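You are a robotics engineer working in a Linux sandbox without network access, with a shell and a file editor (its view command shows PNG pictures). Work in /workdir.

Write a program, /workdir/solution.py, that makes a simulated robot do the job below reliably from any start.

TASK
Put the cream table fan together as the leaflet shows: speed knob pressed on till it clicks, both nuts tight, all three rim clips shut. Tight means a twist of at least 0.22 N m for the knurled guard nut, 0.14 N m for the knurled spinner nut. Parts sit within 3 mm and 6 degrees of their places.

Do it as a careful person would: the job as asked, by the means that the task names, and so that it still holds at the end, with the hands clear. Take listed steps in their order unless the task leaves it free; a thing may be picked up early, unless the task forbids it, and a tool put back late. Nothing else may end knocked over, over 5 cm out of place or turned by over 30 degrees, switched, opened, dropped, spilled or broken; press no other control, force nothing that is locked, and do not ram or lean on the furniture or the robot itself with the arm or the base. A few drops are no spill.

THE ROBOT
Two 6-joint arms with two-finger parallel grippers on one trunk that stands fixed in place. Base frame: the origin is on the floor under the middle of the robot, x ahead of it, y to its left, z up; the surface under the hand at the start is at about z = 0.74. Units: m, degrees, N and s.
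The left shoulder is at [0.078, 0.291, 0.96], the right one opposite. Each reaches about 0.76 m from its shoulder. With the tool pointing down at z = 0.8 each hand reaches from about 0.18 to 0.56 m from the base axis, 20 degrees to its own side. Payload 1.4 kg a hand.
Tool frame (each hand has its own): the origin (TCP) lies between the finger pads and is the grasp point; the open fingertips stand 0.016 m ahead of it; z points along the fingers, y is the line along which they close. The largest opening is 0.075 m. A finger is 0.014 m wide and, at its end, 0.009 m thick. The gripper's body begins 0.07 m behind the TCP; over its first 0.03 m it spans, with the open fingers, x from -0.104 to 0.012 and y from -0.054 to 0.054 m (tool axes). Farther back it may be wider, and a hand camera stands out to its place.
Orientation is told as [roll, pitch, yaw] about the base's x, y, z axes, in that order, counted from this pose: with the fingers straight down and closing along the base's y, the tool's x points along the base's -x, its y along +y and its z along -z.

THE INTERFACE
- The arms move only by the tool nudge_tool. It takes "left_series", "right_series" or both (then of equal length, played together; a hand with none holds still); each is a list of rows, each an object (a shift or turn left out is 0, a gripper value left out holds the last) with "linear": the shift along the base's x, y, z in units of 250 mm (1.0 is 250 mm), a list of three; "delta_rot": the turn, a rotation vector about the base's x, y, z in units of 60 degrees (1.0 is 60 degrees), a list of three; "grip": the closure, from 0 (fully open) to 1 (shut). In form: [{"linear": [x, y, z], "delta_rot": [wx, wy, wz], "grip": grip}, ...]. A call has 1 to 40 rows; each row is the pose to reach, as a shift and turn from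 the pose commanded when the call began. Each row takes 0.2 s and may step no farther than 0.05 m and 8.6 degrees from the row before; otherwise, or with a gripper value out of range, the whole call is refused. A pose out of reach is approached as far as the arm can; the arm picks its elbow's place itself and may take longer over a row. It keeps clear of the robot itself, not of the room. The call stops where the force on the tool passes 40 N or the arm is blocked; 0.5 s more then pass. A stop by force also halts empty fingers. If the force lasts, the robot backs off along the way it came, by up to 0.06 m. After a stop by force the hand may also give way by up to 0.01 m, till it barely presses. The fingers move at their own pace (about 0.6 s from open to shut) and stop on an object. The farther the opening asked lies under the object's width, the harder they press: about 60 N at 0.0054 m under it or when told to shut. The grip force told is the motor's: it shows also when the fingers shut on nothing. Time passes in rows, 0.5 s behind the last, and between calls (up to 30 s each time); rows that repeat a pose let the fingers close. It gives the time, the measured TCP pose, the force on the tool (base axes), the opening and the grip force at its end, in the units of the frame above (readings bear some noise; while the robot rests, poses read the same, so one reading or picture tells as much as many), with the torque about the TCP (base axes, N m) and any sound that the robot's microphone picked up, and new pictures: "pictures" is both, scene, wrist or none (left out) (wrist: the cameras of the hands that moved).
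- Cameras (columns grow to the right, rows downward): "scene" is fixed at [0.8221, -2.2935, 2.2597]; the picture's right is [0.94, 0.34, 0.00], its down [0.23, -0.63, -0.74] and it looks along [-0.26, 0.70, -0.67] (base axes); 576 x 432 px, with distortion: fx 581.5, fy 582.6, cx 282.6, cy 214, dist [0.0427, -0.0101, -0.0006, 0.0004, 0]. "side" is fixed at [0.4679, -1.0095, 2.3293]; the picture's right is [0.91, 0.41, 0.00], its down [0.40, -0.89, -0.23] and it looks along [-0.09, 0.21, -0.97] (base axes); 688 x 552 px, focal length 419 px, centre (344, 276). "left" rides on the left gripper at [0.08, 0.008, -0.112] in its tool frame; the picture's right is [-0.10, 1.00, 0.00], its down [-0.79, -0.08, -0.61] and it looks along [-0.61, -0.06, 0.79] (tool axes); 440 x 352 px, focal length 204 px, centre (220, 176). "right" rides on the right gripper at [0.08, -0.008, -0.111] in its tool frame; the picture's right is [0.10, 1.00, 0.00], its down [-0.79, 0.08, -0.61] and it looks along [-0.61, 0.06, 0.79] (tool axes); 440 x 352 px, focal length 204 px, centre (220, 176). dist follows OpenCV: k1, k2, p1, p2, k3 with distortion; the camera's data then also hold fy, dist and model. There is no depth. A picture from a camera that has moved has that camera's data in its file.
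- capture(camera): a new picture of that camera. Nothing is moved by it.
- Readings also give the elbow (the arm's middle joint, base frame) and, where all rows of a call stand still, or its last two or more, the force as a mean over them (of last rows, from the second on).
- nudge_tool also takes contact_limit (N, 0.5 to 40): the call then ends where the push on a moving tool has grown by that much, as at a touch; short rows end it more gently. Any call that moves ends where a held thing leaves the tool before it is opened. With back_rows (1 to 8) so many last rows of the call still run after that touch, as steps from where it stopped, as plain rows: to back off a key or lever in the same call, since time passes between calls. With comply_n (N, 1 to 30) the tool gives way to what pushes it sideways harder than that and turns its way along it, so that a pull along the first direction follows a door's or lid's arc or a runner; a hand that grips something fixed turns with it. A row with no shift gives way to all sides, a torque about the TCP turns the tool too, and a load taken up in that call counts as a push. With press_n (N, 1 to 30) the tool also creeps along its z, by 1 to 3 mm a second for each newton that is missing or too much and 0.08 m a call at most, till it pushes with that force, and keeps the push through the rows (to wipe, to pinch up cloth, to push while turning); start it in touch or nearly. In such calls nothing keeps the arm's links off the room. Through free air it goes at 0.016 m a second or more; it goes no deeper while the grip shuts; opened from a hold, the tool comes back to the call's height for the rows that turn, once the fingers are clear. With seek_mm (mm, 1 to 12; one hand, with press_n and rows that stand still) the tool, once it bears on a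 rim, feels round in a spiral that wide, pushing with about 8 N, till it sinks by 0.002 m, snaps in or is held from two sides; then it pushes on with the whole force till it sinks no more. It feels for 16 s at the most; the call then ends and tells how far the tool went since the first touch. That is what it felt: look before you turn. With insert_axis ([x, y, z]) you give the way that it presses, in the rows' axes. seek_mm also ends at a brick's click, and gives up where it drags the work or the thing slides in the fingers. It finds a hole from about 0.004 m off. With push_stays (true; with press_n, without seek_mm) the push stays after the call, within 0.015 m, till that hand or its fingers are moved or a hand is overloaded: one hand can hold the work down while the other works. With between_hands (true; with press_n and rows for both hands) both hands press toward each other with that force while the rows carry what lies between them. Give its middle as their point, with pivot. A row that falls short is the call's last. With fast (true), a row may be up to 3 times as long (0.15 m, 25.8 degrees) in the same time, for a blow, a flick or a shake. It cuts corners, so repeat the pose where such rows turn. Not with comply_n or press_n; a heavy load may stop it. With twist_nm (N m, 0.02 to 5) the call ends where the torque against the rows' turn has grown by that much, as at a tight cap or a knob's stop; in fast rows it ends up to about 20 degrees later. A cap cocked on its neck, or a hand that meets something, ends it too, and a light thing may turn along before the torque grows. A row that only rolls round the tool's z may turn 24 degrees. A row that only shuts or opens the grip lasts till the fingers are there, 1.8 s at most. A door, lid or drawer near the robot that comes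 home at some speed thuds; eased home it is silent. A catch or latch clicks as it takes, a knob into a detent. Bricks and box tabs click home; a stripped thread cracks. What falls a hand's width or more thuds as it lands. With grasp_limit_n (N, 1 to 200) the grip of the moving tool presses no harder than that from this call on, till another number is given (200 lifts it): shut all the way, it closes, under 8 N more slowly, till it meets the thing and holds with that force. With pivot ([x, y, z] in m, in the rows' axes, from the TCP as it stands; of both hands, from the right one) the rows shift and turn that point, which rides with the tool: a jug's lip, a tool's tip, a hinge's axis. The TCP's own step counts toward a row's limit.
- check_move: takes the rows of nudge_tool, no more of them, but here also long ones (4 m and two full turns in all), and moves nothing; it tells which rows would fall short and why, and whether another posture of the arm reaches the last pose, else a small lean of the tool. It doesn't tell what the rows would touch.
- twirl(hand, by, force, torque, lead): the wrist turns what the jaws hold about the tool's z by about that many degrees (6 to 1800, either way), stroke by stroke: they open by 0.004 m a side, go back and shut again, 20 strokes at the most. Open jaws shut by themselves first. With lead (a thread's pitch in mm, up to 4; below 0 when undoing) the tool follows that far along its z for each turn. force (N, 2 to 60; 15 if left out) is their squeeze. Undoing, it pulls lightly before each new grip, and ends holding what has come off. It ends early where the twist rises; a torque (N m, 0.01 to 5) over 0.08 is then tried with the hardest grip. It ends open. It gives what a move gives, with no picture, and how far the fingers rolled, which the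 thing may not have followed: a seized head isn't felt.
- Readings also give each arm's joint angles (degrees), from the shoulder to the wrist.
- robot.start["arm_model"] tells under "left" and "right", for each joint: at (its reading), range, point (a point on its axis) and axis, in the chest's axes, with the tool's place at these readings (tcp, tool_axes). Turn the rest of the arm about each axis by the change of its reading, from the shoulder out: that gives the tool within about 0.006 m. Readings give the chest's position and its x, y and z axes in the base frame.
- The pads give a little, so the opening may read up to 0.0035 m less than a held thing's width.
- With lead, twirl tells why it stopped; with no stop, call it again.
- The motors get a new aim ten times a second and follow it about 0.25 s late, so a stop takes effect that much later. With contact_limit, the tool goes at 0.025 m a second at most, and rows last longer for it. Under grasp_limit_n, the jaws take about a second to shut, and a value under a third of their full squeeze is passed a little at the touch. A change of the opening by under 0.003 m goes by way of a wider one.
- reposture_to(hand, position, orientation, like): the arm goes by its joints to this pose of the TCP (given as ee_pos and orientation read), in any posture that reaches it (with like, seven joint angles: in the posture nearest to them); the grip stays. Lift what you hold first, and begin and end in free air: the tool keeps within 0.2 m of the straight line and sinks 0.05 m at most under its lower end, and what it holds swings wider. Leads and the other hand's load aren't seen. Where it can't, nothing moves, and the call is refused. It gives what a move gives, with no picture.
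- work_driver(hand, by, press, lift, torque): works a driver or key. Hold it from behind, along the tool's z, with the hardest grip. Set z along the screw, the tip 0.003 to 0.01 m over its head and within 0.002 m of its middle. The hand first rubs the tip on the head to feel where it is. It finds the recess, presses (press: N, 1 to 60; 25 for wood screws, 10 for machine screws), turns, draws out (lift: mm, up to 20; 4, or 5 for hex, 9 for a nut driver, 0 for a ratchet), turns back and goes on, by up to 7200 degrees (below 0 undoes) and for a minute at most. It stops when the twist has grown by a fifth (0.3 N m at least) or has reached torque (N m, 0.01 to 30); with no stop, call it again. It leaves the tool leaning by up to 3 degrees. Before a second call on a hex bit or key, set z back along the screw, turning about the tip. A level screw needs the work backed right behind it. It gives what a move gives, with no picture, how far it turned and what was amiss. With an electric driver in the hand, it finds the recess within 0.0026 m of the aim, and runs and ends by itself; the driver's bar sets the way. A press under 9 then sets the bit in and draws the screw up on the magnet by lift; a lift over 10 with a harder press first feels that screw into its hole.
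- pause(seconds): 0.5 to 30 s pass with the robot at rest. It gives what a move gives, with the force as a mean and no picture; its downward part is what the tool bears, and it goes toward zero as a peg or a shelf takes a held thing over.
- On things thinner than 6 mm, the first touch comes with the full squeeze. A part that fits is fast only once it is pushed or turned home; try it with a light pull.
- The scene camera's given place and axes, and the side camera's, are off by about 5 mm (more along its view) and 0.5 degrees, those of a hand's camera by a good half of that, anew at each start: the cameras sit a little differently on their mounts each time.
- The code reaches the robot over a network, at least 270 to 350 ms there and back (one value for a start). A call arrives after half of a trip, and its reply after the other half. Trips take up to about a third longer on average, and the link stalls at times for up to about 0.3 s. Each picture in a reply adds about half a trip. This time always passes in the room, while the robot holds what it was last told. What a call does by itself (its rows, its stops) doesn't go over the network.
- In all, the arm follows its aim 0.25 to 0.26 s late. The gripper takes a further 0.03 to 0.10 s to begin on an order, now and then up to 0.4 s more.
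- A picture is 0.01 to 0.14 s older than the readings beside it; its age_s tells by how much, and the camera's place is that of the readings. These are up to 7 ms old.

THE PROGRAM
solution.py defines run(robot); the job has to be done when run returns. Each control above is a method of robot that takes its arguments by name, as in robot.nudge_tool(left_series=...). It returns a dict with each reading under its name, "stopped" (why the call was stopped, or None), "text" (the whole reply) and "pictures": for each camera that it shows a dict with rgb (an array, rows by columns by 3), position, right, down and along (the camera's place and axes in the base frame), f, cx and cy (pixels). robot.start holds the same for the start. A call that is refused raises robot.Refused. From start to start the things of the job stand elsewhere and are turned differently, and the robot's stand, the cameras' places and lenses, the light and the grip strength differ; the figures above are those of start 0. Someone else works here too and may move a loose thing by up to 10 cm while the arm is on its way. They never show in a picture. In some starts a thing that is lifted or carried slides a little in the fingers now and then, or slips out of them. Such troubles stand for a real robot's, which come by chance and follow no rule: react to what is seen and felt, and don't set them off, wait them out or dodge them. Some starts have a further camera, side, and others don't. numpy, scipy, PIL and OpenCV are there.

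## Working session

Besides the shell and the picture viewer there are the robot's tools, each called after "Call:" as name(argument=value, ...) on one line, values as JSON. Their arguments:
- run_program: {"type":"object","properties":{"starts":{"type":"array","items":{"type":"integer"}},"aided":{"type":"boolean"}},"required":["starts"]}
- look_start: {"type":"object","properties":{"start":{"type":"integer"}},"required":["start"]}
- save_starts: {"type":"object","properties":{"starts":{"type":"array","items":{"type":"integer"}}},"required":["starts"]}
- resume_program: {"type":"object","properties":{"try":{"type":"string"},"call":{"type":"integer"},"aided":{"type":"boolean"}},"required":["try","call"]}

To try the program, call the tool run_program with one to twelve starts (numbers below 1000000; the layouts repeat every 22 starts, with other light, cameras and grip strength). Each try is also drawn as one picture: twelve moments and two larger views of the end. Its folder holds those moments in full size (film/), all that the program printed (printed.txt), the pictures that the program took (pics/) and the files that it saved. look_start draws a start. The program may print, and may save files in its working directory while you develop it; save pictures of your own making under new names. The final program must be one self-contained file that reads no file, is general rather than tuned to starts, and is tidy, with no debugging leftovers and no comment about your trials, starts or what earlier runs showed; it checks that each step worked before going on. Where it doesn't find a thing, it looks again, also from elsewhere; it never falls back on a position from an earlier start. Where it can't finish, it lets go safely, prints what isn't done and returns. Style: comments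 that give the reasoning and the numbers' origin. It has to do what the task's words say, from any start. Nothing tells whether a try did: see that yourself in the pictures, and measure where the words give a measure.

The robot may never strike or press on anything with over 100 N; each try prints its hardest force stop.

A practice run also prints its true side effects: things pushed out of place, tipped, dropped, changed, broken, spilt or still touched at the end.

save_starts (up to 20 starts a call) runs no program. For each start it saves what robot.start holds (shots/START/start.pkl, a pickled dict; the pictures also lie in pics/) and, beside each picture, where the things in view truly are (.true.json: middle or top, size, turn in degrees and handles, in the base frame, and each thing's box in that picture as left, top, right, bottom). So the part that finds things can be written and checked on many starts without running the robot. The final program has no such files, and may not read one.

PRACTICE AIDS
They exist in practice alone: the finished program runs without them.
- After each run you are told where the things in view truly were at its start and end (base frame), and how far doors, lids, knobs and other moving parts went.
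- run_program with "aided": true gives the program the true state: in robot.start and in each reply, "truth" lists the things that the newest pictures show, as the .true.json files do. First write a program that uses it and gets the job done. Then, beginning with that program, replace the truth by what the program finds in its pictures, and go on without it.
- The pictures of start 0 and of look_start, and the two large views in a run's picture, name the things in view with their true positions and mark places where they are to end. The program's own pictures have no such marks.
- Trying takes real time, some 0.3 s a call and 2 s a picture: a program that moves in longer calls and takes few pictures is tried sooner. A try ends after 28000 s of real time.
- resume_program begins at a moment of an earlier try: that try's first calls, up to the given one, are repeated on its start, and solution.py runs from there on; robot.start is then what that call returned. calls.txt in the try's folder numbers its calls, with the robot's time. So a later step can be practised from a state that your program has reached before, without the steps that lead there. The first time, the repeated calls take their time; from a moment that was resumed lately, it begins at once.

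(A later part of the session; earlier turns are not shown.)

```bash
cd /workdir && ls -la src dev && wc -l src/*.py && cat src/a_base.py src/b_calib.py
```

```text
dev:
total 304
drwxr-xr-x 5 agent agent   4096 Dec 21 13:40 .
drwxr-xr-x 8 agent agent   4096 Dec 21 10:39 ..
drwxr-xr-x 2 agent agent   4096 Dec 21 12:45 __pycache__
drwxr-xr-x 2 agent agent   4096 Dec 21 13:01 cal
-rw-r--r-- 1 agent agent    607 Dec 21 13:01 cal.py
-rw-r--r-- 1 agent agent  12945 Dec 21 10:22 calposes.pkl
-rw-r--r-- 1 agent agent   1403 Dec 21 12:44 clips.py
-rw-r--r-- 1 agent agent 113130 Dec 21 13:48 core.py
-rw-r--r-- 1 agent agent  64029 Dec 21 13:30 core0.py
-rw-r--r-- 1 agent agent    583 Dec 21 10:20 crop.py
-rw-r--r-- 1 agent agent   4212 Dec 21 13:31 dry.py
-rw-r--r-- 1 agent agent    322 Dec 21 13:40 ed.py
-rw-r--r-- 1 agent agent   6258 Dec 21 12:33 exp.py
-rw-r--r-- 1 agent agent   2622 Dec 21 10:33 fitkin.py
-rw-r--r-- 1 agent agent   1044 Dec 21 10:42 harness.py
-rw-r--r-- 1 agent agent   1684 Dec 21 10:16 kin.py
-rw-r--r-- 1 agent agent   2477 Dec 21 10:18 lib.py
-rw-r--r-- 1 agent agent   2173 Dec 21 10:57 meas.py
-rw-r--r-- 1 agent agent    179 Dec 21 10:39 mk.py
-rw-r--r-- 1 agent agent    631 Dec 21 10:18 mont.py
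-rw-r--r-- 1 agent agent    981 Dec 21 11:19 offline.py
-rw-r--r-- 1 agent agent    890 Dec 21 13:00 precal.py
-rw-r--r-- 1 agent agent   2994 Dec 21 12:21 rect.py
-rw-r--r-- 1 agent agent   4676 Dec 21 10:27 sfm.py
drwxr-xr-x 2 agent agent   4096 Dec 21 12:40 state
-rw-r--r-- 1 agent agent   6749 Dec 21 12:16 steps.py
-rw-r--r-- 1 agent agent   1416 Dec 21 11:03 survey.py

src:
total 144
drwxr-xr-x 2 agent agent  4096 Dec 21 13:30 .
drwxr-xr-x 8 agent agent  4096 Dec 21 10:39 ..
-rw-r--r-- 1 agent agent 12649 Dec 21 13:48 a_base.py
-rw-r--r-- 1 agent agent  9492 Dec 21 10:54 b_calib.py
-rw-r--r-- 1 agent agent  8006 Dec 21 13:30 c_move.py
-rw-r--r-- 1 agent agent  8653 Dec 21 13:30 d_fit.py
-rw-r--r-- 1 agent agent  4327 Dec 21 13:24 d_tint.py
-rw-r--r-- 1 agent agent  9032 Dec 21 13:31 e_shapes.py
-rw-r--r-- 1 agent agent 11136 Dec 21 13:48 f_plan.py
-rw-r--r-- 1 agent agent  9856 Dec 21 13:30 g_find.py
-rw-r--r-- 1 agent agent 16798 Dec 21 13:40 h_carry.py
-rw-r--r-- 1 agent agent 23181 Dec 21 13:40 i_build.py
   302 src/a_base.py
   193 src/b_calib.py
   164 src/c_move.py
   171 src/d_fit.py
    78 src/d_tint.py
   156 src/e_shapes.py
   204 src/f_plan.py
   180 src/g_find.py
   319 src/h_carry.py
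   441 src/i_build.py
  2208 total
from functools import lru_cache

import cv2
import numpy as np
import scipy.sparse as sparse
from scipy.spatial import cKDTree
from scipy.spatial.distance import cdist
from scipy.spatial.transform import Rotation

HANDS = ("left", "right")
UP = np.array([0.0, 0.0, 1.0])
TABLE = 0.74                        # height of the bench, from the task
DOWN = np.diag([-1.0, 1.0, -1.0])   # tool axes at orientation [0, 0, 0]
OPEN = 0.075                        # widest opening of the fingers
REAL_JOINTS = [0, 1, 3, 4, 5, 6]    # the readings list a third joint that does not move


class Trouble(Exception):
    """A step that cannot be done."""


# ---------------------------------------------------------------- geometry

def norm(v):
    return np.linalg.norm(v, axis=-1)


def unit(v):
    return np.asarray(v) / np.maximum(norm(v), 1e-12)[..., None]


def turn(rotvec):
    """Rotation matrices of rotation vectors (radians)."""
    rotvec = np.asarray(rotvec, float)
    return Rotation.from_rotvec(rotvec.reshape(-1, 3)).as_matrix().reshape(rotvec.shape + (3,))


def rotvec(R):
    return Rotation.from_matrix(np.reshape(R, (-1, 3, 3))).as_rotvec().reshape(np.shape(R)[:-1])


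def about(axis, degrees):
    return turn(np.radians(degrees)[..., None] * np.asarray(axis, float))


def spin(degrees):
    return about(UP, np.asarray(degrees, float))


def inverse(R):
    return np.swapaxes(R, -1, -2)


def apply(R, v):
    return np.einsum("...ij,...j->...i", R, v)


def wrap(degrees, period=360.0):
    return (degrees + period / 2) % period - period / 2


def bearing(v):
    v = np.asarray(v)
    return np.degrees(np.arctan2(v[..., 1], v[..., 0]))


def heading(degrees):
    a = np.radians(degrees)
    return np.stack([np.cos(a), np.sin(a), np.zeros_like(a)], -1)


def angle_about(axis, u, v):
    """Signed angle (radians) that takes u to v round the axis."""
    return np.arctan2(np.cross(u, v) @ axis, (u * v).sum(-1) - (u @ axis) * (v @ axis))


def relative(frame, pose):
    """A pose, told in a frame."""
    return frame[1].T @ (pose[0] - frame[0]), frame[1].T @ pose[1]


def compose(frame, pose):
    return frame[0] + apply(frame[1], pose[0]), frame[1] @ pose[1]


def raised(pose, height):
    return pose[0] + height * UP, pose[1]


def grid(*axes):
    """All combinations of the axes' values, as one flat array for each axis."""
    return [values.ravel() for values in np.meshgrid(*axes, indexing="ij")]


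def tool(azimuth, lean, roll=0.0):
    """Tool axes: fingers leaning from straight down towards an azimuth, then rolled."""
    return spin(azimuth) @ about([0, -1, 0], np.asarray(lean, float)) @ DOWN @ spin(roll)


# ---------------------------------------------------------------- arms

class Chain:
    """Geometry of a six-joint arm, given at the joint angles `home`."""

    def __init__(self, home, limits, points, axes, tcp, frame):
        self.home, self.limits, self.points, self.axes, self.tcp, self.frame = home, limits, points, axes, tcp, frame

    def moved(self, shift, R):
        return Chain(self.home, self.limits, self.points @ R.T + shift, self.axes @ R.T,
                     R @ self.tcp + shift, R @ self.frame)

    def forward(self, q):
        """TCP, tool axes, and each joint's point and axis, for any stack of joint angles."""
        R, t = np.broadcast_to(np.eye(3), q.shape[:-1] + (3, 3)), np.zeros(q.shape[:-1] + (3,))
        points, axes = [], []
        for i in range(6):
            points.append(R @ self.points[i] + t)
            axes.append(R @ self.axes[i])
            R = R @ turn((q[..., i] - self.home[i])[..., None] * self.axes[i])
            t = points[-1] - R @ self.points[i]
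        return R @ self.tcp + t, R @ self.frame, np.stack(points, -2), np.stack(axes, -2)

    def solve(self, p, R):
        """Joint angles (elbow up) for any stack of poses; NaN where out of reach.

        Joints 2 to 4 are parallel and joints 5 and 6 meet in a point that lies in the
        arm's plane, so the angles follow one after the other."""
        P, A = self.points, self.axes
        normal, z0 = A[1], self.frame[:, 2]
        wrist0 = P[5] + A[5] * ((P[4] - P[5]) @ A[5])
        wrist = p + R @ (self.frame.T @ (wrist0 - self.tcp))
        d1 = angle_about(A[0], np.cross(normal, UP), wrist - P[0])
        undo = turn(-d1[..., None] * A[0])
        wrist, R = apply(undo, wrist - P[0]) + P[0], undo @ R
        side = np.sign(np.cross(normal, z0) @ A[4])
        pitch = angle_about(normal, A[4], side * np.cross(normal, R[..., 2]))
        pitched = turn(pitch[..., None] * normal)
        R = inverse(pitched) @ R
        d5 = angle_about(A[4], z0, R[..., 2])
        d6 = angle_about(A[5], self.frame[:, 0], apply(turn(-d5[..., None] * A[4]), R[..., 0]))
        span = wrist + pitched @ (P[3] - wrist0) - P[1]
        upper, fore = P[2] - P[1], P[3] - P[2]
        bend = (norm(span) ** 2 - upper @ upper - fore @ fore) / (2 * norm(upper) * norm(fore))
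        d3 = np.arccos(np.clip(bend, -1, 1)) - angle_about(normal, upper, fore)
        d2 = angle_about(normal, upper + turn(d3[..., None] * normal) @ fore, span)
        q = self.home + np.stack([d1, d2, d3, pitch - d2 - d3, d5, d6], -1)
        middle = self.limits.mean(1)
        q = middle + wrap(q - middle, 2 * np.pi)
        return np.where((np.abs(bend) < 1)[..., None], q, np.nan)


class Arm:
    """One arm: its readings, and the errors that separate them from the truth."""

    # Rough masses (kg) of the links behind joints 2 to 6; they only shape the sag,
    # whose size is calibrated.
    MASSES = (1.3, 0.9, 0.4, 0.4, 0.7)
    # The errors: 6 joint zeros (rad); the camera's shift (m) and turn (rad) on its mount; the sag
    # of joints 2 to 4 (rad per N m); the shoulder's shift and turn on the trunk.
    EXPECTED = np.r_[np.zeros(12), np.radians([0.05, 0.13, 0.33]), np.zeros(6)]
    SPREAD = np.r_[np.radians([2, 0.5, 0.5, 2, 2, 2]), [0.004] * 3, np.radians([0.25] * 3),
                   np.radians([0.015, 0.05, 0.08]), [0.0015] * 3, np.radians([0.3] * 3)]
    # Play in the gears (rad): the upright first joint trails its motor, the wrist
    # joints hang to the side that gravity pulls them to.
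    TRAIL = np.radians(0.11)
    HANG = np.radians([0, 0, 0, 0.2, 0.25, 0])

    def __init__(self, start, name):
        model = start["arm_model"][name]
        self.name = name
        self.side = 1 if name == "left" else -1
        self.told = Chain(np.radians(model["at"])[REAL_JOINTS], np.radians(model["range"])[REAL_JOINTS],
                          np.array(model["point"])[REAL_JOINTS], unit(np.array(model["axis"])[REAL_JOINTS]),
                          np.array(model["tcp"]), turn(rotvec(np.array(model["tool_axes"]).T))
                          ).moved(np.array(start["chest position"]), np.array(start["chest axes"]).T)
        self.levelled = self.told       # the same arm, once the trunk's own lean is known
        self.q = self.told.home.copy()  # joint readings
        self.trailing = 0.0             # side of the first joint's play, -1 to 1
        self.set_errors(self.EXPECTED)

    def set_errors(self, errors):
        self.errors = errors.copy()
        self.shoulder = self.levelled.points[0]
        R = turn(errors[18:21])
        chain = self.levelled.moved(errors[15:18] + self.shoulder - R @ self.shoulder, R)
        self.forward, self.solve = chain.forward, chain.solve

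    def margin(self, q):
        """Degrees by which true joint angles keep from the nearest limit (-99 where out of reach).

        The straight arm is a limit too: each mm of reach that is left counts as 1.5 degrees."""
        P, A = self.told.points, self.told.axes
        upper, fore = P[2] - P[1], P[3] - P[2]
        bend = q[..., 2] - self.told.home[2] + angle_about(A[1], upper, fore)
        reach = 1500 * (norm(upper) + norm(fore)) * (1 - np.cos(bend / 2))
        q = q - self.errors[:6]
        room = np.degrees(np.minimum(q - self.told.limits[:, 0], self.told.limits[:, 1] - q))
        return np.nan_to_num(np.minimum(room.min(-1), reach), nan=-99.0)

    def weight(self, q):
        """Torque of gravity about each joint."""
        _, R, P, A = self.told.forward(q)
        middles = ((P[..., 1, :] + P[..., 2, :]) / 2, (P[..., 2, :] + P[..., 3, :]) / 2,
                   P[..., 3, :], P[..., 4, :], P[..., 5, :] + 0.03 * R[..., 2])
        torque = np.zeros(q.shape)
        for link, (middle, mass) in enumerate(zip(middles, self.MASSES), 1):
            moment = np.cross(middle[..., None, :] - P, -9.8 * mass * UP)
            torque[..., :link + 1] += (moment * A).sum(-1)[..., :link + 1]
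        return torque

    def bias(self, q, trailing):
        """What the true joint angles have beyond the readings q."""
        torque = self.weight(q)
        bias = self.errors[:6] + self.HANG * np.tanh(torque / 0.1)
        bias[..., 0] -= self.TRAIL * trailing
        bias[..., 1:4] += self.errors[12:15] * torque[..., 1:4]
        return bias

    def correct(self, q, trailing, p, R):
        """True pose of something on the hand that is read at p, R."""
        p0, R0 = self.told.forward(q)[:2]
        p1, R1 = self.forward(q + self.bias(q, trailing))[:2]
        return p1 + R1 @ R0.T @ (p - p0), R1 @ R0.T @ R

    def note(self, reply):
        """Take over the readings of a reply."""
        axes = Rotation.from_euler("xyz", reply[self.name + "_orientation"], degrees=True).as_matrix() @ DOWN
        self.read = np.array(reply[self.name + "_ee_pos"]), axes
        q = np.radians(reply[self.name + "_joint angles"])[REAL_JOINTS]
        finer = self.told.solve(*self.read)     # the pose is told more finely than the angles
        if np.abs(finer - q).max() < 0.02:
            q = finer
        self.trailing = float(np.clip(self.trailing + (q[0] - self.q[0]) / self.TRAIL, -1, 1))
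        self.q = q
        self.width = reply[self.name + "_grip_width"]
        self.gripping = reply[self.name + "_grasp_force"] > 5

    def pose(self):
        """True pose of the tool."""
        return self.correct(self.q, self.trailing, *self.read)

    def joints(self):
        """True joint angles."""
        return self.q + self.bias(self.q, self.trailing)

    def reading_for(self, q):
        """The poses that are read when the true joint angles are q."""
        near = q - self.bias(q - self.errors[:6], self.trailing)
        return self.told.forward(q - self.bias(near, self.trailing))[:2]


# ---------------------------------------------------------------- cameras

class View:
    """A picture of a hand's camera, with the camera's true place."""

    def __init__(self, arm, picture, other):
        self.arm, self.q, self.trailing = arm, arm.q.copy(), arm.trailing
        self.width, self.read_tool = arm.width, arm.read
        self.others = hand_solids(other.pose(), other.width)
        self.rgb = np.asarray(picture["rgb"])[..., :3]
        self.f = picture["f"]
        # The data count from a pixel's corner, the arrays from its middle.
        self.centre = np.array([picture["cx"], picture["cy"]]) - 0.5
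        axes = np.array([picture["right"], picture["down"], picture["along"]]).T
        self.read = np.array(picture["position"], float), turn(rotvec(axes))
        self.p, self.R = self.modelled()
        self._levels = self._covered = None

    def modelled(self):
        """The camera's place as the arm's readings and errors give it."""
        p, R = self.arm.correct(self.q, self.trailing, *self.read)
        hand = R @ self.read[1].T @ self.read_tool[1]
        return p + hand @ self.arm.errors[6:9], turn(hand @ self.arm.errors[9:12]) @ R

    def tool(self):
        """The tool's pose that goes with the camera's place."""
        p, R = self.arm.correct(self.q, self.trailing, *self.read_tool)
        eye, axes = self.modelled()
        return self.p + self.R @ axes.T @ (p - eye), self.R @ axes.T @ R

    def levels(self):
        if self._levels is None:
            self._levels = cv2.GaussianBlur(self.rgb.astype(np.float32), (0, 0), 0.5)
        return self._levels

    def covered(self):
        if self._covered is None:
            self._covered = gripper_mask(self, 2)
        return self._covered

    def project(self, points):
        local = (points - self.p) @ self.R
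        return self.f * local[..., :2] / np.maximum(local[..., 2:], 1e-3) + self.centre

    def rays(self, pixels):
        flat = (np.asarray(pixels, float) - self.centre) / self.f
        return unit(np.concatenate([flat, np.ones_like(flat[..., :1])], -1) @ self.R.T)

    def on_plane(self, pixels, z):
        rays = self.rays(pixels)
        return self.p + rays * ((z - self.p[2]) / rays[..., 2:])


# ---------------------------------------------------------------- calibration
# The readings lie degrees off the truth, mostly by constant errors of the joints' zeros.
# These are found by asking that every spot of the room that several pictures show be one
# point in space (a bundle adjustment).

def find_spots(view):
    """Store the picture's SIFT spots, leaving out the gripper, which rides with the camera."""
    mask = (~gripper_mask(view, 8)).astype(np.uint8)
    grey = cv2.cvtColor(view.rgb, cv2.COLOR_RGB2GRAY)
    spots, looks = cv2.SIFT_create(1500, contrastThreshold=0.012).detectAndCompute(grey, mask)
    if looks is None:
        spots, looks = [], np.ones((0, 128), np.float32)
    # OpenCV's doubled first octave shifts the spots by a quarter pixel.
    view.spots = (np.array([s.pt for s in spots]).reshape(-1, 2) - 0.25 - view.centre) / view.f
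    view.looks = np.sqrt(looks / looks.sum(1, keepdims=True))


def match_spots(a, b, slack):
    """Index pairs of spots that look alike and whose rays meet within the slack (rad)."""
    if min(len(a.spots), len(b.spots)) < 10 or a.R[:, 2] @ b.R[:, 2] < 0.3:
        return []
    likeness = a.looks @ b.looks.T
    first, best = np.arange(len(likeness)), likeness.argmax(1)
    two = np.sqrt(np.maximum(2 + 2 * np.partition(-likeness, 1, axis=1)[:, :2], 0))
    good = (two[:, 0] < 0.8 * two[:, 1]) & (likeness.argmax(0)[best] == first)
    i, j = first[good], best[good]
    ray_a, ray_b = (v.rays(v.spots[k] * v.f + v.centre) for v, k in ((a, i), (b, j)))
    line = unit(b.p - a.p)
    off = np.abs((np.cross(line, ray_a) * ray_b).sum(1))
    good = off < slack * np.maximum(norm(np.cross(line, ray_a)), norm(np.cross(line, ray_b)))
    i, j = i[good], j[good]
    if slack > 0.05:    # too loose to sort out false pairs: these must agree among themselves
        if len(i) < 14:
            return []
        agree = cv2.findEssentialMat(a.spots[i], b.spots[j], np.eye(3), cv2.RANSAC, 0.99, 0.8 / a.f)[1]
        if agree is None or agree.sum() < 14:
            return []
        i, j = i[agree[:, 0] > 0], j[agree[:, 0] > 0]
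    return list(zip(i, j))


def link_spots(views, slack):
    """Points in space, and for each sighting its view, its point and its place in the picture."""
    parent = {}

    def root(key):
        while parent.setdefault(key, key) != key:
            key = parent[key]
        return key

    for a in range(len(views)):
        for b in range(a):
            for i, j in match_spots(views[a], views[b], slack):
                parent[root((a, i))] = root((b, j))
    tracks = {}
    for key in list(parent):
        tracks.setdefault(root(key), []).append(key)
    points, sightings = [], []
    for track in tracks.values():
        if len({v for v, _ in track}) < len(track):
            continue
        eyes = np.array([views[v].p for v, _ in track])
        rays = unit(np.array([views[v].R @ np.r_[views[v].spots[i], 1] for v, i in track]))
        across = np.eye(3) - rays[:, :, None] * rays[:, None, :]
        point = np.linalg.solve(across.sum(0) + 1e-9 * np.eye(3), apply(across, eyes).sum(0))
        depth = ((point - eyes) * rays).sum(1)
        if depth.min() > 0.12 and depth.max() < 5 and (norm(apply(across, point - eyes)) / depth).max() < slack:
            sightings += [(v, len(points), *views[v].spots[i]) for v, i in track]
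            points.append(point)
    return np.array(points), np.array(sightings)


def adjust(arms, views, points, sightings, tolerances):
    """Gauss-Newton on the arms' errors, the cameras' places and the points.

    The tolerance (pixels) beyond which a sighting loses its weight shrinks round by round."""
    seen_in, seen = sightings[:, 0].astype(int), sightings[:, 1].astype(int)
    count, f = len(views), views[0].f
    first_point, first_error = 6 * count, 6 * count + 3 * len(points)
    kinds = len(Arm.SPREAD)
    size = first_error + kinds * len(arms)
    # What the model cannot explain of a camera's place: about 0.7 mm and 0.12 degrees.
    trust = 1 / np.r_[[0.0007] * 3, np.radians([0.12] * 3)]

    def misfit(view):
        p, R = view.modelled()
        return trust * np.r_[view.p - p, rotvec(view.R @ R.T)]

    for tolerance in tolerances:
        axes = np.array([v.R for v in views])[seen_in]
        offset = points[seen] - np.array([v.p for v in views])[seen_in]
        local = apply(inverse(axes), offset)
        depth = np.maximum(local[:, 2:], 0.02)
        residual = f * (local[:, :2] / depth - sightings[:, 2:])
        weight = 1 / (0.4 * np.sqrt(1 + (norm(residual) / tolerance) ** 2))    # spots are good to 0.4 px
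        slope = np.concatenate([np.broadcast_to(np.eye(2), (len(local), 2, 2)),
                                -(local[:, :2] / depth)[..., None]], 2)
        by_point = (f * weight / depth[:, 0])[:, None, None] * slope @ inverse(axes)
        values = np.concatenate([-by_point, np.cross(by_point, offset[:, None]), by_point], 2)
        columns = np.c_[6 * seen_in[:, None] + np.arange(6), first_point + 3 * seen[:, None] + np.arange(3)]
        blocks = [sparse.csr_matrix((values.ravel(), np.repeat(columns, 2, 0).ravel(),
                                     9 * np.arange(2 * len(local) + 1)), (2 * len(local), size))]
        residuals = [(residual * weight[:, None]).ravel()]
        for k, view in enumerate(views):
            base = first_error + kinds * arms.index(view.arm)
            block = sparse.lil_matrix((6, size))
            block[:, 6 * k:6 * k + 6] = np.diag(trust)
            block[:, base:base + kinds] = -trust[:, None] * camera_slopes(view)
            blocks.append(block)
            residuals.append(misfit(view))
        for k, arm in enumerate(arms):
            blocks.append(sparse.diags(1 / arm.SPREAD, first_error + kinds * k, (kinds, size)))
            residuals.append((arm.errors - arm.EXPECTED) / arm.SPREAD)
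        J = sparse.vstack(blocks).tocsr()
        step = -solve_with_points(J.T @ J + 10 * sparse.identity(size), J.T @ np.concatenate(residuals),
                                  first_point, first_error)
        for view, change in zip(views, step[:first_point].reshape(-1, 6)):
            view.p, view.R = view.p + change[:3], turn(change[3:]) @ view.R
        points += step[first_point:first_error].reshape(-1, 3)
        for arm, change in zip(arms, step[first_error:].reshape(-1, kinds)):
            arm.set_errors(arm.errors + change)
    return norm(residual)


def solve_with_points(H, g, first, end):
    """Solve H x = g, where the unknowns from first to end are points that only tie to the others."""
    H = H.tocsr()
    rest = np.r_[:first, end:H.shape[0]]
    own = H[first:end, first:end].tobsr((3, 3))
    own.data = np.linalg.inv(own.data)
    tie = H[rest][:, first:end]
    passed = tie @ own
    x = np.zeros(len(g))
    x[rest] = np.linalg.solve((H[rest][:, rest] - passed @ tie.T).toarray(), g[rest] - passed @ g[first:end])
    x[first:end] = own @ (g[first:end] - tie.T @ x[rest])
    return x


def camera_slopes(view):
    """How each of the arm's errors shifts and turns the camera."""
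    _, hand, points, axes = view.arm.forward(view.q + view.arm.errors[:6])
    slopes = np.zeros((6, len(Arm.SPREAD)))
    slopes[:, :6] = np.c_[np.cross(axes, view.p - points), axes].T
    slopes[:3, 6:9] = slopes[3:, 9:12] = hand
    slopes[:, 12:15] = slopes[:, 1:4] * view.arm.weight(view.q)[1:4]
    slopes[:, 15:] = np.eye(6)
    slopes[:3, 18:] = np.cross(np.eye(3), view.p - view.arm.shoulder).T
    return slopes


def calibrate(arms, views, rough):
    """Fit the arms' errors to the views; returns the points of the room that were found."""
    for view in views:
        if not hasattr(view, "spots"):
            find_spots(view)
    # At first the cameras may be 6 degrees off each; after that a pair of rays must nearly meet.
    rounds = [(0.2, np.geomspace(15, 0.8, 10))] * rough + [(0.012, np.geomspace(1.5, 0.5, 5))]
    for slack, tolerances in rounds:
        points, sightings = link_spots(views, slack)
        if len(points) < 100:
            raise Trouble("the pictures have too little in common to calibrate the arms")
        misses = adjust(arms, views, points, sightings, tolerances)
    return points[np.bincount(sightings[misses < 0.8, 1].astype(int), minlength=len(points)) >= 3]


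def fit_plane(points, tolerances, stiffness=0.0):
    """Slopes and height at x = y = 0 of the near-level plane that most of the points lie in."""
    A = np.c_[points[:, :2], np.ones(len(points))]
    plane = np.array([0, 0, np.median(points[:, 2])])
    for tolerance in tolerances:
        weight = 1 / (1 + ((A @ plane - points[:, 2]) / tolerance) ** 2) ** 2
        plane = np.linalg.solve(A.T @ (A * weight[:, None]) + np.diag([stiffness, stiffness, 0]),
                                A.T @ (weight * points[:, 2]))
    return plane


def level(arms, views, plane, height):
    """Turn the robot and its views so that a plane becomes level, at a given height; returns the move.

    The trunk itself leans by a degree or so, which no reading and no joint's zero tells."""
    R = turn(np.cross(unit(np.r_[-plane[:2], 1]), UP))
    chest = np.array([0, 0, 0.96])
    shift = chest - R @ chest
    if height is not None:
        shift[2] = height - (R @ [0, 0, plane[2]])[2]
    for arm in arms:
        arm.levelled = arm.levelled.moved(shift, R)
        arm.set_errors(arm.errors)
    for view in views:
        view.p, view.R = R @ view.p + shift, R @ view.R
    return shift, R
```

```bash
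cd /workdir && cat src/c_move.py src/d_fit.py src/d_tint.py
```

```text
# ---------------------------------------------------------------- clearance

# Cross-sections of a finger: tool z, least and greatest x, thickness (from the task's
# figures and from the outline that one hand's camera sees of the other).
FINGER = np.array([[0.016, -0.008, 0.007, 0.006], [0.008, -0.015, 0.008, 0.009], [0.0, -0.021, 0.008, 0.010],
                   [-0.012, -0.031, 0.009, 0.014], [-0.025, -0.043, 0.009, 0.020], [-0.04, -0.058, 0.010, 0.030],
                   [-0.053, -0.092, 0.011, 0.038], [-0.066, -0.095, 0.012, 0.038]])
FINGER_POINTS = np.array([[x, y, z] for z, x0, x1, thick in FINGER for y in (0.0, thick)
                          for x in np.linspace(x0, x1, 2 + int((x1 - x0) / 0.014))])
# Balls (x, y, z, radius) round the gripper's body, its motor, the camera and the camera's stalk.
HAND_BALLS = np.array([[x, y, -0.078, 0.017] for x in (-0.088, -0.06, -0.032, -0.004) for y in (-0.039, -0.013, 0.013, 0.039)]
                      + [[-0.044, 0, z, 0.031] for z in (-0.105, -0.135, -0.165)]
                      + [[0.088, y, -0.12, 0.016] for y in (-0.007, 0.007)]
                      + [[x, 0, -0.121, 0.012] for x in (0.02, 0.04, 0.06)])
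FINGER_COUNT = 2 * len(FINGER_POINTS)


def arm_balls(arm, q, width):
    """Centres and radii of balls that cover the fingers (first), the hand and the arm."""
    p, R, P, _ = arm.forward(q)
    finger = FINGER_POINTS + [0, width / 2, 0]
    local = np.r_[finger, finger * [1, -1, 1], HAND_BALLS[:, :3]]
    along = np.linspace(0, 1, 6)[:, None]
    centres = np.concatenate([p[..., None, :] + local @ inverse(R), P[..., 4:5, :],
                              P[..., 3:4, :] * (1 - along) + P[..., 2:3, :] * along], -2)
    return centres, np.r_[np.zeros(FINGER_COUNT), HAND_BALLS[:, 3], 0.04, [0.045] * 6]


def tube(inner, outer, low, high, centre=(0.0, 0.0)):
    """Distance function of an upright tube; with an inner radius of 0 it is a full cylinder."""
    def distance(points):
        radius = norm(points[..., :2] - centre)
        out = np.maximum(radius - outer, inner - radius) if inner else radius - outer
        up = np.maximum(points[..., 2] - high, low - points[..., 2])
        return np.hypot(np.maximum(out, 0), np.maximum(up, 0)) + np.minimum(np.maximum(out, up), 0)
    return distance


def box(centre, half, R=np.eye(3)):
    """Distance function of a box."""
    def distance(points):
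        out = np.abs((points - centre) @ R) - half
        return norm(np.maximum(out, 0)) + np.minimum(out.max(-1), 0)
    return distance


def clearance(obstacles, centres, radii):
    gap = np.full(centres.shape[:-2], 1.0)
    for distance in obstacles:
        gap = np.minimum(gap, (distance(centres) - radii).min(-1))
    return gap


def blend(start, end, shares):
    """Poses on the straight way between two poses."""
    (p0, R0), (p1, R1) = start, end
    shares = np.asarray(shares, float)[:, None]
    return p0 + shares * (p1 - p0), turn(shares * rotvec(R1 @ R0.T)) @ R0


# ---------------------------------------------------------------- motion

STIFFNESS = 600.0   # N per m by which the command lies beyond what the hand touches


class Body:
    """The robot's controls, in true poses."""

    def __init__(self, robot):
        self.robot = robot
        self.arms = [Arm(robot.start, name) for name in HANDS]
        self.left, self.right = self.arms
        self.take(robot.start)
        for arm in self.arms:
            arm.aim = arm.read      # the pose commanded last, from which a call's rows count

    def other(self, arm):
        return self.left if arm is self.right else self.right

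    def take(self, reply):
        for arm in self.arms:
            arm.note(reply)
        return reply

    def look(self, arm):
        return View(arm, self.robot.capture(camera=arm.name)["pictures"][arm.name], self.other(arm))

    def play(self, arm, p, R, width=None, **options):
        """Command a series of poses, given as they are read."""
        rows = [{"linear": (shift / 0.25).tolist(), "delta_rot": (np.degrees(swing) / 60).tolist()}
                for shift, swing in zip(p - arm.aim[0], rotvec(R @ arm.aim[1].T))]
        if width is not None:
            for row in rows:
                row["grip"] = float(np.clip(1 - width / OPEN, 0, 1))
        try:
            reply = self.take(self.robot.nudge_tool(**{arm.name + "_series": rows}, **options))
        except self.robot.Refused as why:
            raise Trouble(f"a move of the {arm.name} hand was refused: {why}")
        # After a stop or a press the robot goes on from where the hand is.
        arm.aim = arm.read if reply["stopped"] or "press_n" in options else (p[-1], R[-1])
        return reply

    def stay(self, arm, rows, **options):
        """Play rows that stand still."""
        return self.play(arm, np.array([arm.aim[0]] * rows), np.array([arm.aim[1]] * rows), **options)

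    def lag(self, arm, push=0.0):
        """The shift and turn by which the command lies beyond the hand, with a push (N) downward added.

        Friction and a load account for a centimetre at most; any more would press on something."""
        shift, swing = arm.aim[0] - arm.read[0], rotvec(arm.aim[1] @ arm.read[1].T)
        return (shift * 0.01 / max(norm(shift), 0.01) - push / STIFFNESS * UP,
                turn(swing * 0.06 / max(norm(swing), 0.06)))

    def follow(self, arm, path, lead=(np.zeros(3), np.eye(3)), step=0.035, swing=7.5, **options):
        """Follow a dense path of true joint angles, easing in and out; returns the last reply.

        lead: a shift and turn by which the command is to run ahead of the path."""
        p, R = arm.reading_for(path)
        p, R = np.r_[[arm.aim[0]], p + lead[0]], np.r_[[arm.aim[1]], lead[1] @ R]
        cost = np.maximum(norm(np.diff(p, axis=0)) / step, np.degrees(norm(rotvec(R[1:] @ inverse(R[:-1])))) / swing)
        cost = np.r_[0, np.cumsum(cost + 1e-9)]
        count = int(np.ceil(cost[-1])) + 1
        pace = np.r_[0.5, np.ones(count - 2), 0.5] if count > 2 else np.array([0.5, 0.5])
        places = np.interp(np.cumsum(pace) / pace.sum() * cost[-1], cost, np.arange(len(cost)))
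        poses = [blend((p[k], R[k]), (p[k + 1], R[k + 1]), [place - k])
                 for place, k in zip(places, np.minimum(places.astype(int), len(p) - 2))]
        p, R = (np.concatenate(part + part[-1:]) for part in zip(*poses))
        for first in range(0, len(p), 40):
            reply = self.play(arm, p[first:first + 40], R[first:first + 40], **options)
            if reply["stopped"]:
                break
        return reply

    def trace(self, arm, p, R, **options):
        """Go through a dense series of true poses."""
        path = arm.solve(p, R)
        if np.isnan(path).any():
            raise Trouble(f"the {arm.name} hand cannot reach {np.round(p[-1], 3)}")
        return self.follow(arm, path, **options)

    def line(self, arm, p, R=None, **options):
        """Go straight to a true pose."""
        start = arm.pose()
        return self.trace(arm, *blend(start, (p, start[1] if R is None else R), np.linspace(0, 1, 11)[1:]), **options)

    def settle(self, arm, p, R, within=0.0006, tries=6):
        """Work off what the joints' friction leaves undone of a small move; returns what is left."""
        for _ in range(tries):
            now = arm.pose()
            if norm(p - now[0]) < within and np.degrees(norm(rotvec(R @ now[1].T))) < 1000 * within:
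                break
            self.line(arm, p, R, lead=self.lag(arm), step=0.01, swing=4)
        return norm(p - arm.pose()[0])

    def lean_on(self, arm, push=0.0):
        """Push down with so many N from where the hand is; with none, the hand goes slack."""
        return self.follow(arm, arm.joints()[None], lead=(-push / STIFFNESS * UP, np.eye(3)), step=0.004)

    def grip(self, arm, width, force=200.0):
        """Open the fingers to a width, or shut them (width 0) with a force."""
        return self.stay(arm, 3, width=width, grasp_limit_n=force)


# ---------------------------------------------------------------- fitting shapes to pictures

def circle(radius, z, centre=(0.0, 0.0)):
    count = 72 if radius > 0.03 else 36
    return heading(np.arange(count) * 360 / count) * radius + [*centre, z]


def lathe(*profile, centre=(0.0, 0.0)):
    return np.concatenate([circle(radius, z, centre) for radius, z in profile])


def block(x, y, z):
    return np.array([[a, b, c] for a in x for b in y for c in z])


def hull_of(pixels):
    """Indices of the convex outline, in the order in which (dy, -dx) points outward."""
    return cv2.convexHull(pixels.astype(np.float32), clockwise=False, returnPoints=False)[:, 0]


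def inside(outline, pixels, grow):
    """Which pixels lie in a convex outline that is grown by so many pixels."""
    sides = unit(np.roll(outline, -1, 0) - outline)
    normals = np.c_[sides[:, 1], -sides[:, 0]]
    return (pixels @ normals.T - (outline * normals).sum(1)).max(1) < grow


def hand_solids(tool_pose, width):
    """Convex pieces of a hand: each finger in two parts, the body and the motor."""
    finger = FINGER_POINTS + [0, width / 2, 0]
    parts = [piece * [1, side, 1] for side in (1, -1)
             for piece in (finger[finger[:, 2] > -0.045], finger[finger[:, 2] < -0.035])]
    parts += [block((-0.104, 0.012), (-0.054, 0.054), (-0.056, -0.09)),
              lathe((0.03, -0.09), (0.03, -0.2), centre=(-0.044, 0))]
    return [tool_pose[0] + part @ tool_pose[1].T for part in parts]


def gripper_mask(view, grow):
    """Pixels that the camera's own gripper covers."""
    mask = np.zeros(view.rgb.shape[:2], np.uint8)
    for solid in hand_solids(view.tool(), view.width):
        cv2.fillConvexPoly(mask, cv2.convexHull(view.project(solid).round().astype(np.int32)), 1)
    return cv2.dilate(mask, np.ones((2 * grow + 1,) * 2, np.uint8)) > 0


class Shape:
    """What a thing shows to a camera, in its own frame (z up from its foot).

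    solids: convex clouds of points; the outline of their union counts.
    marks:  convex clouds that stand out from the solids by their colour.
    rings:  flat closed curves, each with what to expect of the brightness: +1 brighter inside,
            -1 darker inside, 0 either, WIRE a thin bright line."""

    def __init__(self, solids=(), marks=(), rings=()):
        self.solids, self.marks, self.rings = list(solids), list(marks), list(rings)

    def contour(self, view, pose, covers):
        """Visible contour points (own frame), their outward normals in the picture, and their kinds."""
        place = lambda points: pose[0] + points @ pose[1].T

        def outline(points):
            pixels = view.project(points)
            return pixels[hull_of(pixels)], norm(points.mean(0) - view.p)

        in_front = lambda points: ((points - view.p) @ view.R[:, 2]).min() > 0.03
        blinds = [outline(c) for c in covers if in_front(c)]
        own = [outline(place(s)) for s in self.solids]
        found = [np.zeros((0, 6))]
        items = [(s, 0) for s in self.solids + self.marks] + self.rings
        for k, (points, kind) in enumerate(items):
            if not in_front(place(points)):
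                continue
            pixels = view.project(place(points))
            order = hull_of(pixels)
            order = np.r_[order, order[0]]
            length = np.r_[0, np.cumsum(norm(np.diff(pixels[order], axis=0)))]
            at = np.arange(0.5, length[-1], max(1.5, length[-1] / 150))
            walk = lambda values, s: np.stack([np.interp(s % length[-1], length, c) for c in values[order].T], 1)
            local = walk(points, at)
            world = place(local)
            where, tangent = view.project(world), unit(walk(pixels, at + 1) - walk(pixels, at - 1))
            keep = ((where > 4) & (where < np.array(view.rgb.shape[1::-1]) - 5)).all(1)
            keep[keep] = ~view.covered()[where[keep, 1].astype(int), where[keep, 0].astype(int)]
            for shade, depth in blinds:
                keep &= ~(inside(shade, where, 2) & (norm(world - view.p) > depth - 0.01))
            for j, (shade, depth) in enumerate(own):
                if k < len(own) and j != k:
                    keep &= ~inside(shade, where, 1)
                elif len(own) <= k < len(own) + len(self.marks):
                    keep &= ~(inside(shade, where, 1) & (norm(place(points).mean(0) - view.p) > depth + 0.004))
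            found.append(np.c_[local, tangent[:, 1], -tangent[:, 0], np.full(len(at), kind)][keep])
        found = np.concatenate(found)
        return found[:, :3], found[:, 3:5], found[:, 5]


WIRE = 2


def find_edges(view, pixels, normals, kinds, reach):
    """How far along each normal the best edge lies (pixels), and how strong it is."""
    steps = np.arange(-reach - 2, reach + 2.01, 0.5)
    spots = pixels[:, None] + steps[:, None] * normals[:, None]
    along = normals[:, None, ::-1] * [1, -1]
    profile = sum(cv2.remap(view.levels(), (spots + s * along).astype(np.float32), None, cv2.INTER_CUBIC,
                            borderMode=cv2.BORDER_REPLICATE) for s in (-0.7, 0, 0.7)) / 3
    slope = profile[:, 4:-2] - profile[:, 2:-4]
    light = profile.mean(2)
    ridge = light[:, 3:-3] - (light[:, :-6] + light[:, 6:]) / 2
    kinds = kinds[:, None]
    # A change of hue counts double: cream and the bench may be equally bright.
    mean = slope.mean(2)
    strength = np.sqrt(mean ** 2 + 4 * slope.var(2))
    strength = np.where(kinds == 0, strength, np.where(kinds == WIRE, ridge, strength * (kinds * mean < 0)))
    steps = steps[3:-3]
    peak = (strength[:, 1:-1] >= strength[:, :-2]) & (strength[:, 1:-1] > strength[:, 2:])
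    worth = peak * np.sqrt(np.maximum(strength[:, 1:-1], 0)) * np.exp(-0.5 * (steps[1:-1] / reach) ** 2)
    row, best = np.arange(len(pixels)), worth.argmax(1) + 1
    a, b, c = (strength[row, best + d] for d in (-1, 0, 1))
    offset = steps[best] + 0.5 * np.clip((a - c) / np.minimum(2 * (a - 2 * b + c), -1e-6), -0.5, 0.5)
    return offset, b * (worth.max(1) > 0)


class Fit:
    """A pose found by fit(), with the share of the visible contour that the pictures bear out."""

    def __init__(self, pose, support):
        self.pose, self.support = pose, support


EDGE = 6.0      # grey levels per pixel from which a change is an edge, not grain


def fit(shape, views, guess, doubt, reaches, covers=(), axes=np.eye(3)):
    """Move a shape from a guessed pose till its contours lie on the edges in the views.

    doubt: how far the guess may be off along the three axes (m) and about them (degrees).
    reaches: how far (pixels) edges are sought, round by round."""
    p, R = guess
    axes = np.kron(np.eye(2), axes)
    # Glare swells or shrinks a whole outline by a quarter pixel; each view gets a term for that.
    pull = np.eye(6 + len(views)) / 0.25 ** 2
    pull[:6, :6] = axes / np.maximum(np.r_[doubt[:3], np.radians(doubt[3:])], 1e-6) ** 2 @ axes.T
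    for reach in reaches:
        slopes, offsets, strengths, owners = [], [], [], []
        for k, view in enumerate(views):
            local, normals, kinds = shape.contour(view, (p, R), list(covers) + view.others)
            if len(local) < 6:
                continue
            lever = local @ R.T
            offset, strength = find_edges(view, view.project(p + lever), normals, kinds, reach)
            seen = (p + lever - view.p) @ view.R
            by_shift = np.c_[normals, -(normals * seen[:, :2]).sum(1) / seen[:, 2]] * (view.f / seen[:, 2:]) @ view.R.T
            slopes.append(np.c_[by_shift, np.cross(lever, by_shift), kinds != WIRE])
            offsets.append(offset)
            strengths.append(strength)
            owners.append(np.full(len(local), k))
        if not slopes:
            return Fit(guess, 0.0)
        slopes, offsets, strengths, owners = map(np.concatenate, (slopes, offsets, strengths, owners))
        J = np.c_[slopes[:, :6], slopes[:, 6:] * (owners[:, None] == np.arange(len(views)))]
        away = np.r_[p - guess[0], rotvec(R @ guess[1].T), np.zeros(len(views))]
        step = np.zeros(J.shape[1])
        for tolerance in np.geomspace(reach, reach / 4, 4):
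            # Neighbouring contour points err together, so each counts as good to a pixel only.
            weight = np.clip(strengths / (2 * EDGE), 0, 1) ** 2 / (1 + ((offsets - J @ step) / tolerance) ** 2) ** 2
            step = np.linalg.solve(J.T @ (J * weight[:, None]) + pull, J.T @ (weight * offsets) - pull @ away)
        p, R = p + step[:3], turn(step[3:6]) @ R
    good = (np.abs(offsets - J @ step) < 0.8) & (strengths > EDGE)
    return Fit((p, R), good.sum() / max(len(good), 30))     # a scrap of contour proves nothing


# ---------------------------------------------------------------- finding things by their colour

BLUE, LIGHT = np.eye(2)


def tint_at(views, points, mix, covers=()):
    """A mix of blueness and brightness at a table of points: the median over the views, NaN where none sees.

    Glare, and whatever stands higher or lower than the points, falls elsewhere in each view and drops out."""
    seen = []
    for view in views:
        logs = np.log(view.levels() + 12)       # as logarithms, to which the exposure only adds
        image = (mix[0] * (logs[..., 2] - logs[..., 0]) + mix[1] * logs.mean(2)).astype(np.float32)
        image[view.covered()] = np.nan
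        for solid in list(covers) + view.others:
            if ((solid - view.p) @ view.R[:, 2]).min() > 0.03:
                cv2.fillConvexPoly(image, cv2.convexHull(view.project(solid).round().astype(np.int32)), np.nan)
        pixels = np.clip(view.project(points), -9, 9999).astype(np.float32)
        seen.append(cv2.remap(image, pixels, None, cv2.INTER_LINEAR, borderValue=np.nan))
    seen = np.sort(seen, 0)
    count = np.isfinite(seen).sum(0, keepdims=True)
    return (np.take_along_axis(seen, (count - 1) // 2, 0) + np.take_along_axis(seen, count // 2, 0))[0] / 2


def summit(places, marks):
    """The middle of the highest peak in a series of marks; None where there is no peak."""
    best = marks.argmax()
    if marks[best] <= max(np.median(marks), 0):
        return None
    weight = np.maximum(marks - (marks[best] + np.median(marks)) / 2, 0) * (np.abs(places - places[best]) < 7)
    return float(weight @ places / weight.sum())


class Sign:
    """Level patches at one height of a thing that stand out from their surroundings by a tint."""

    CELL = 0.0025   # of the map in which they are sought: about a pixel at the distance of the bench

    def __init__(self, height, mix, patches, holes=()):
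        self.height, self.mix, self.patches, self.holes = height, mix, patches, holes

    def stencil(self, yaw):
        """Masks of the patches, and of them together with a band round them."""
        size = max(norm(patch[:, :2]).max() for patch in self.patches)
        band = int(np.clip(0.7 * size, 0.01, 0.02) / self.CELL)
        half = int(size / self.CELL) + band + 1
        inner = np.zeros((2 * half + 1,) * 2, np.uint8)
        for value, clouds in ((1, self.patches), (0, self.holes)):
            for cloud in clouds:
                cells = (cloud @ spin(yaw).T)[:, 1::-1] / self.CELL + half
                cv2.fillConvexPoly(inner, cv2.convexHull(cells.round().astype(np.int32)), value)
        window = cv2.dilate(inner, cv2.getStructuringElement(cv2.MORPH_ELLIPSE, (2 * band + 1,) * 2))
        return inner.astype(np.float32), window.astype(np.float32)

    def search(self, views, yaws, allowed):
        """The likeliest places on the bench, best first: likeness (up to 1) and pose of each."""
        x, y = np.meshgrid(np.arange(0.1, 0.95, self.CELL), np.arange(-0.6, 0.6, self.CELL), indexing="ij")
        feet = np.stack([x, y, np.full_like(x, TABLE)], -1)
        image = tint_at(views, feet + self.height * UP, self.mix)
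        known = np.isfinite(image).astype(np.float32)
        image = np.nan_to_num(image - np.nanmedian(image))
        total = lambda values, mask: cv2.filter2D(values, -1, mask, borderType=cv2.BORDER_CONSTANT)
        best, best_yaw = np.zeros(x.shape), np.zeros(x.shape)
        for yaw in yaws:
            # The correlation between the stencil and the map, over the cells that were seen.
            inner, window = self.stencil(yaw)
            count = total(known, window) + 1e-3
            share, mean = total(known, inner) / count, total(image, window) / count
            spread = total(image ** 2, window) / count - mean ** 2 + 0.05 ** 2     # a faint likeness is none
            likeness = (total(image, inner) / count - share * mean) / np.sqrt(np.maximum(share * (1 - share) * spread, 1e-6))
            likeness *= count > 0.7 * window.sum()
            best_yaw[likeness > best] = yaw
            best = np.maximum(best, likeness)
        peaks = (best == cv2.dilate(best, np.ones((11, 11)))) & (best > 0.3)
        peaks[peaks] = allowed(feet[peaks])
        return [(best[peaks][k], (feet[peaks][k], spin(best_yaw[peaks][k]))) for k in np.argsort(-best[peaks])]
```

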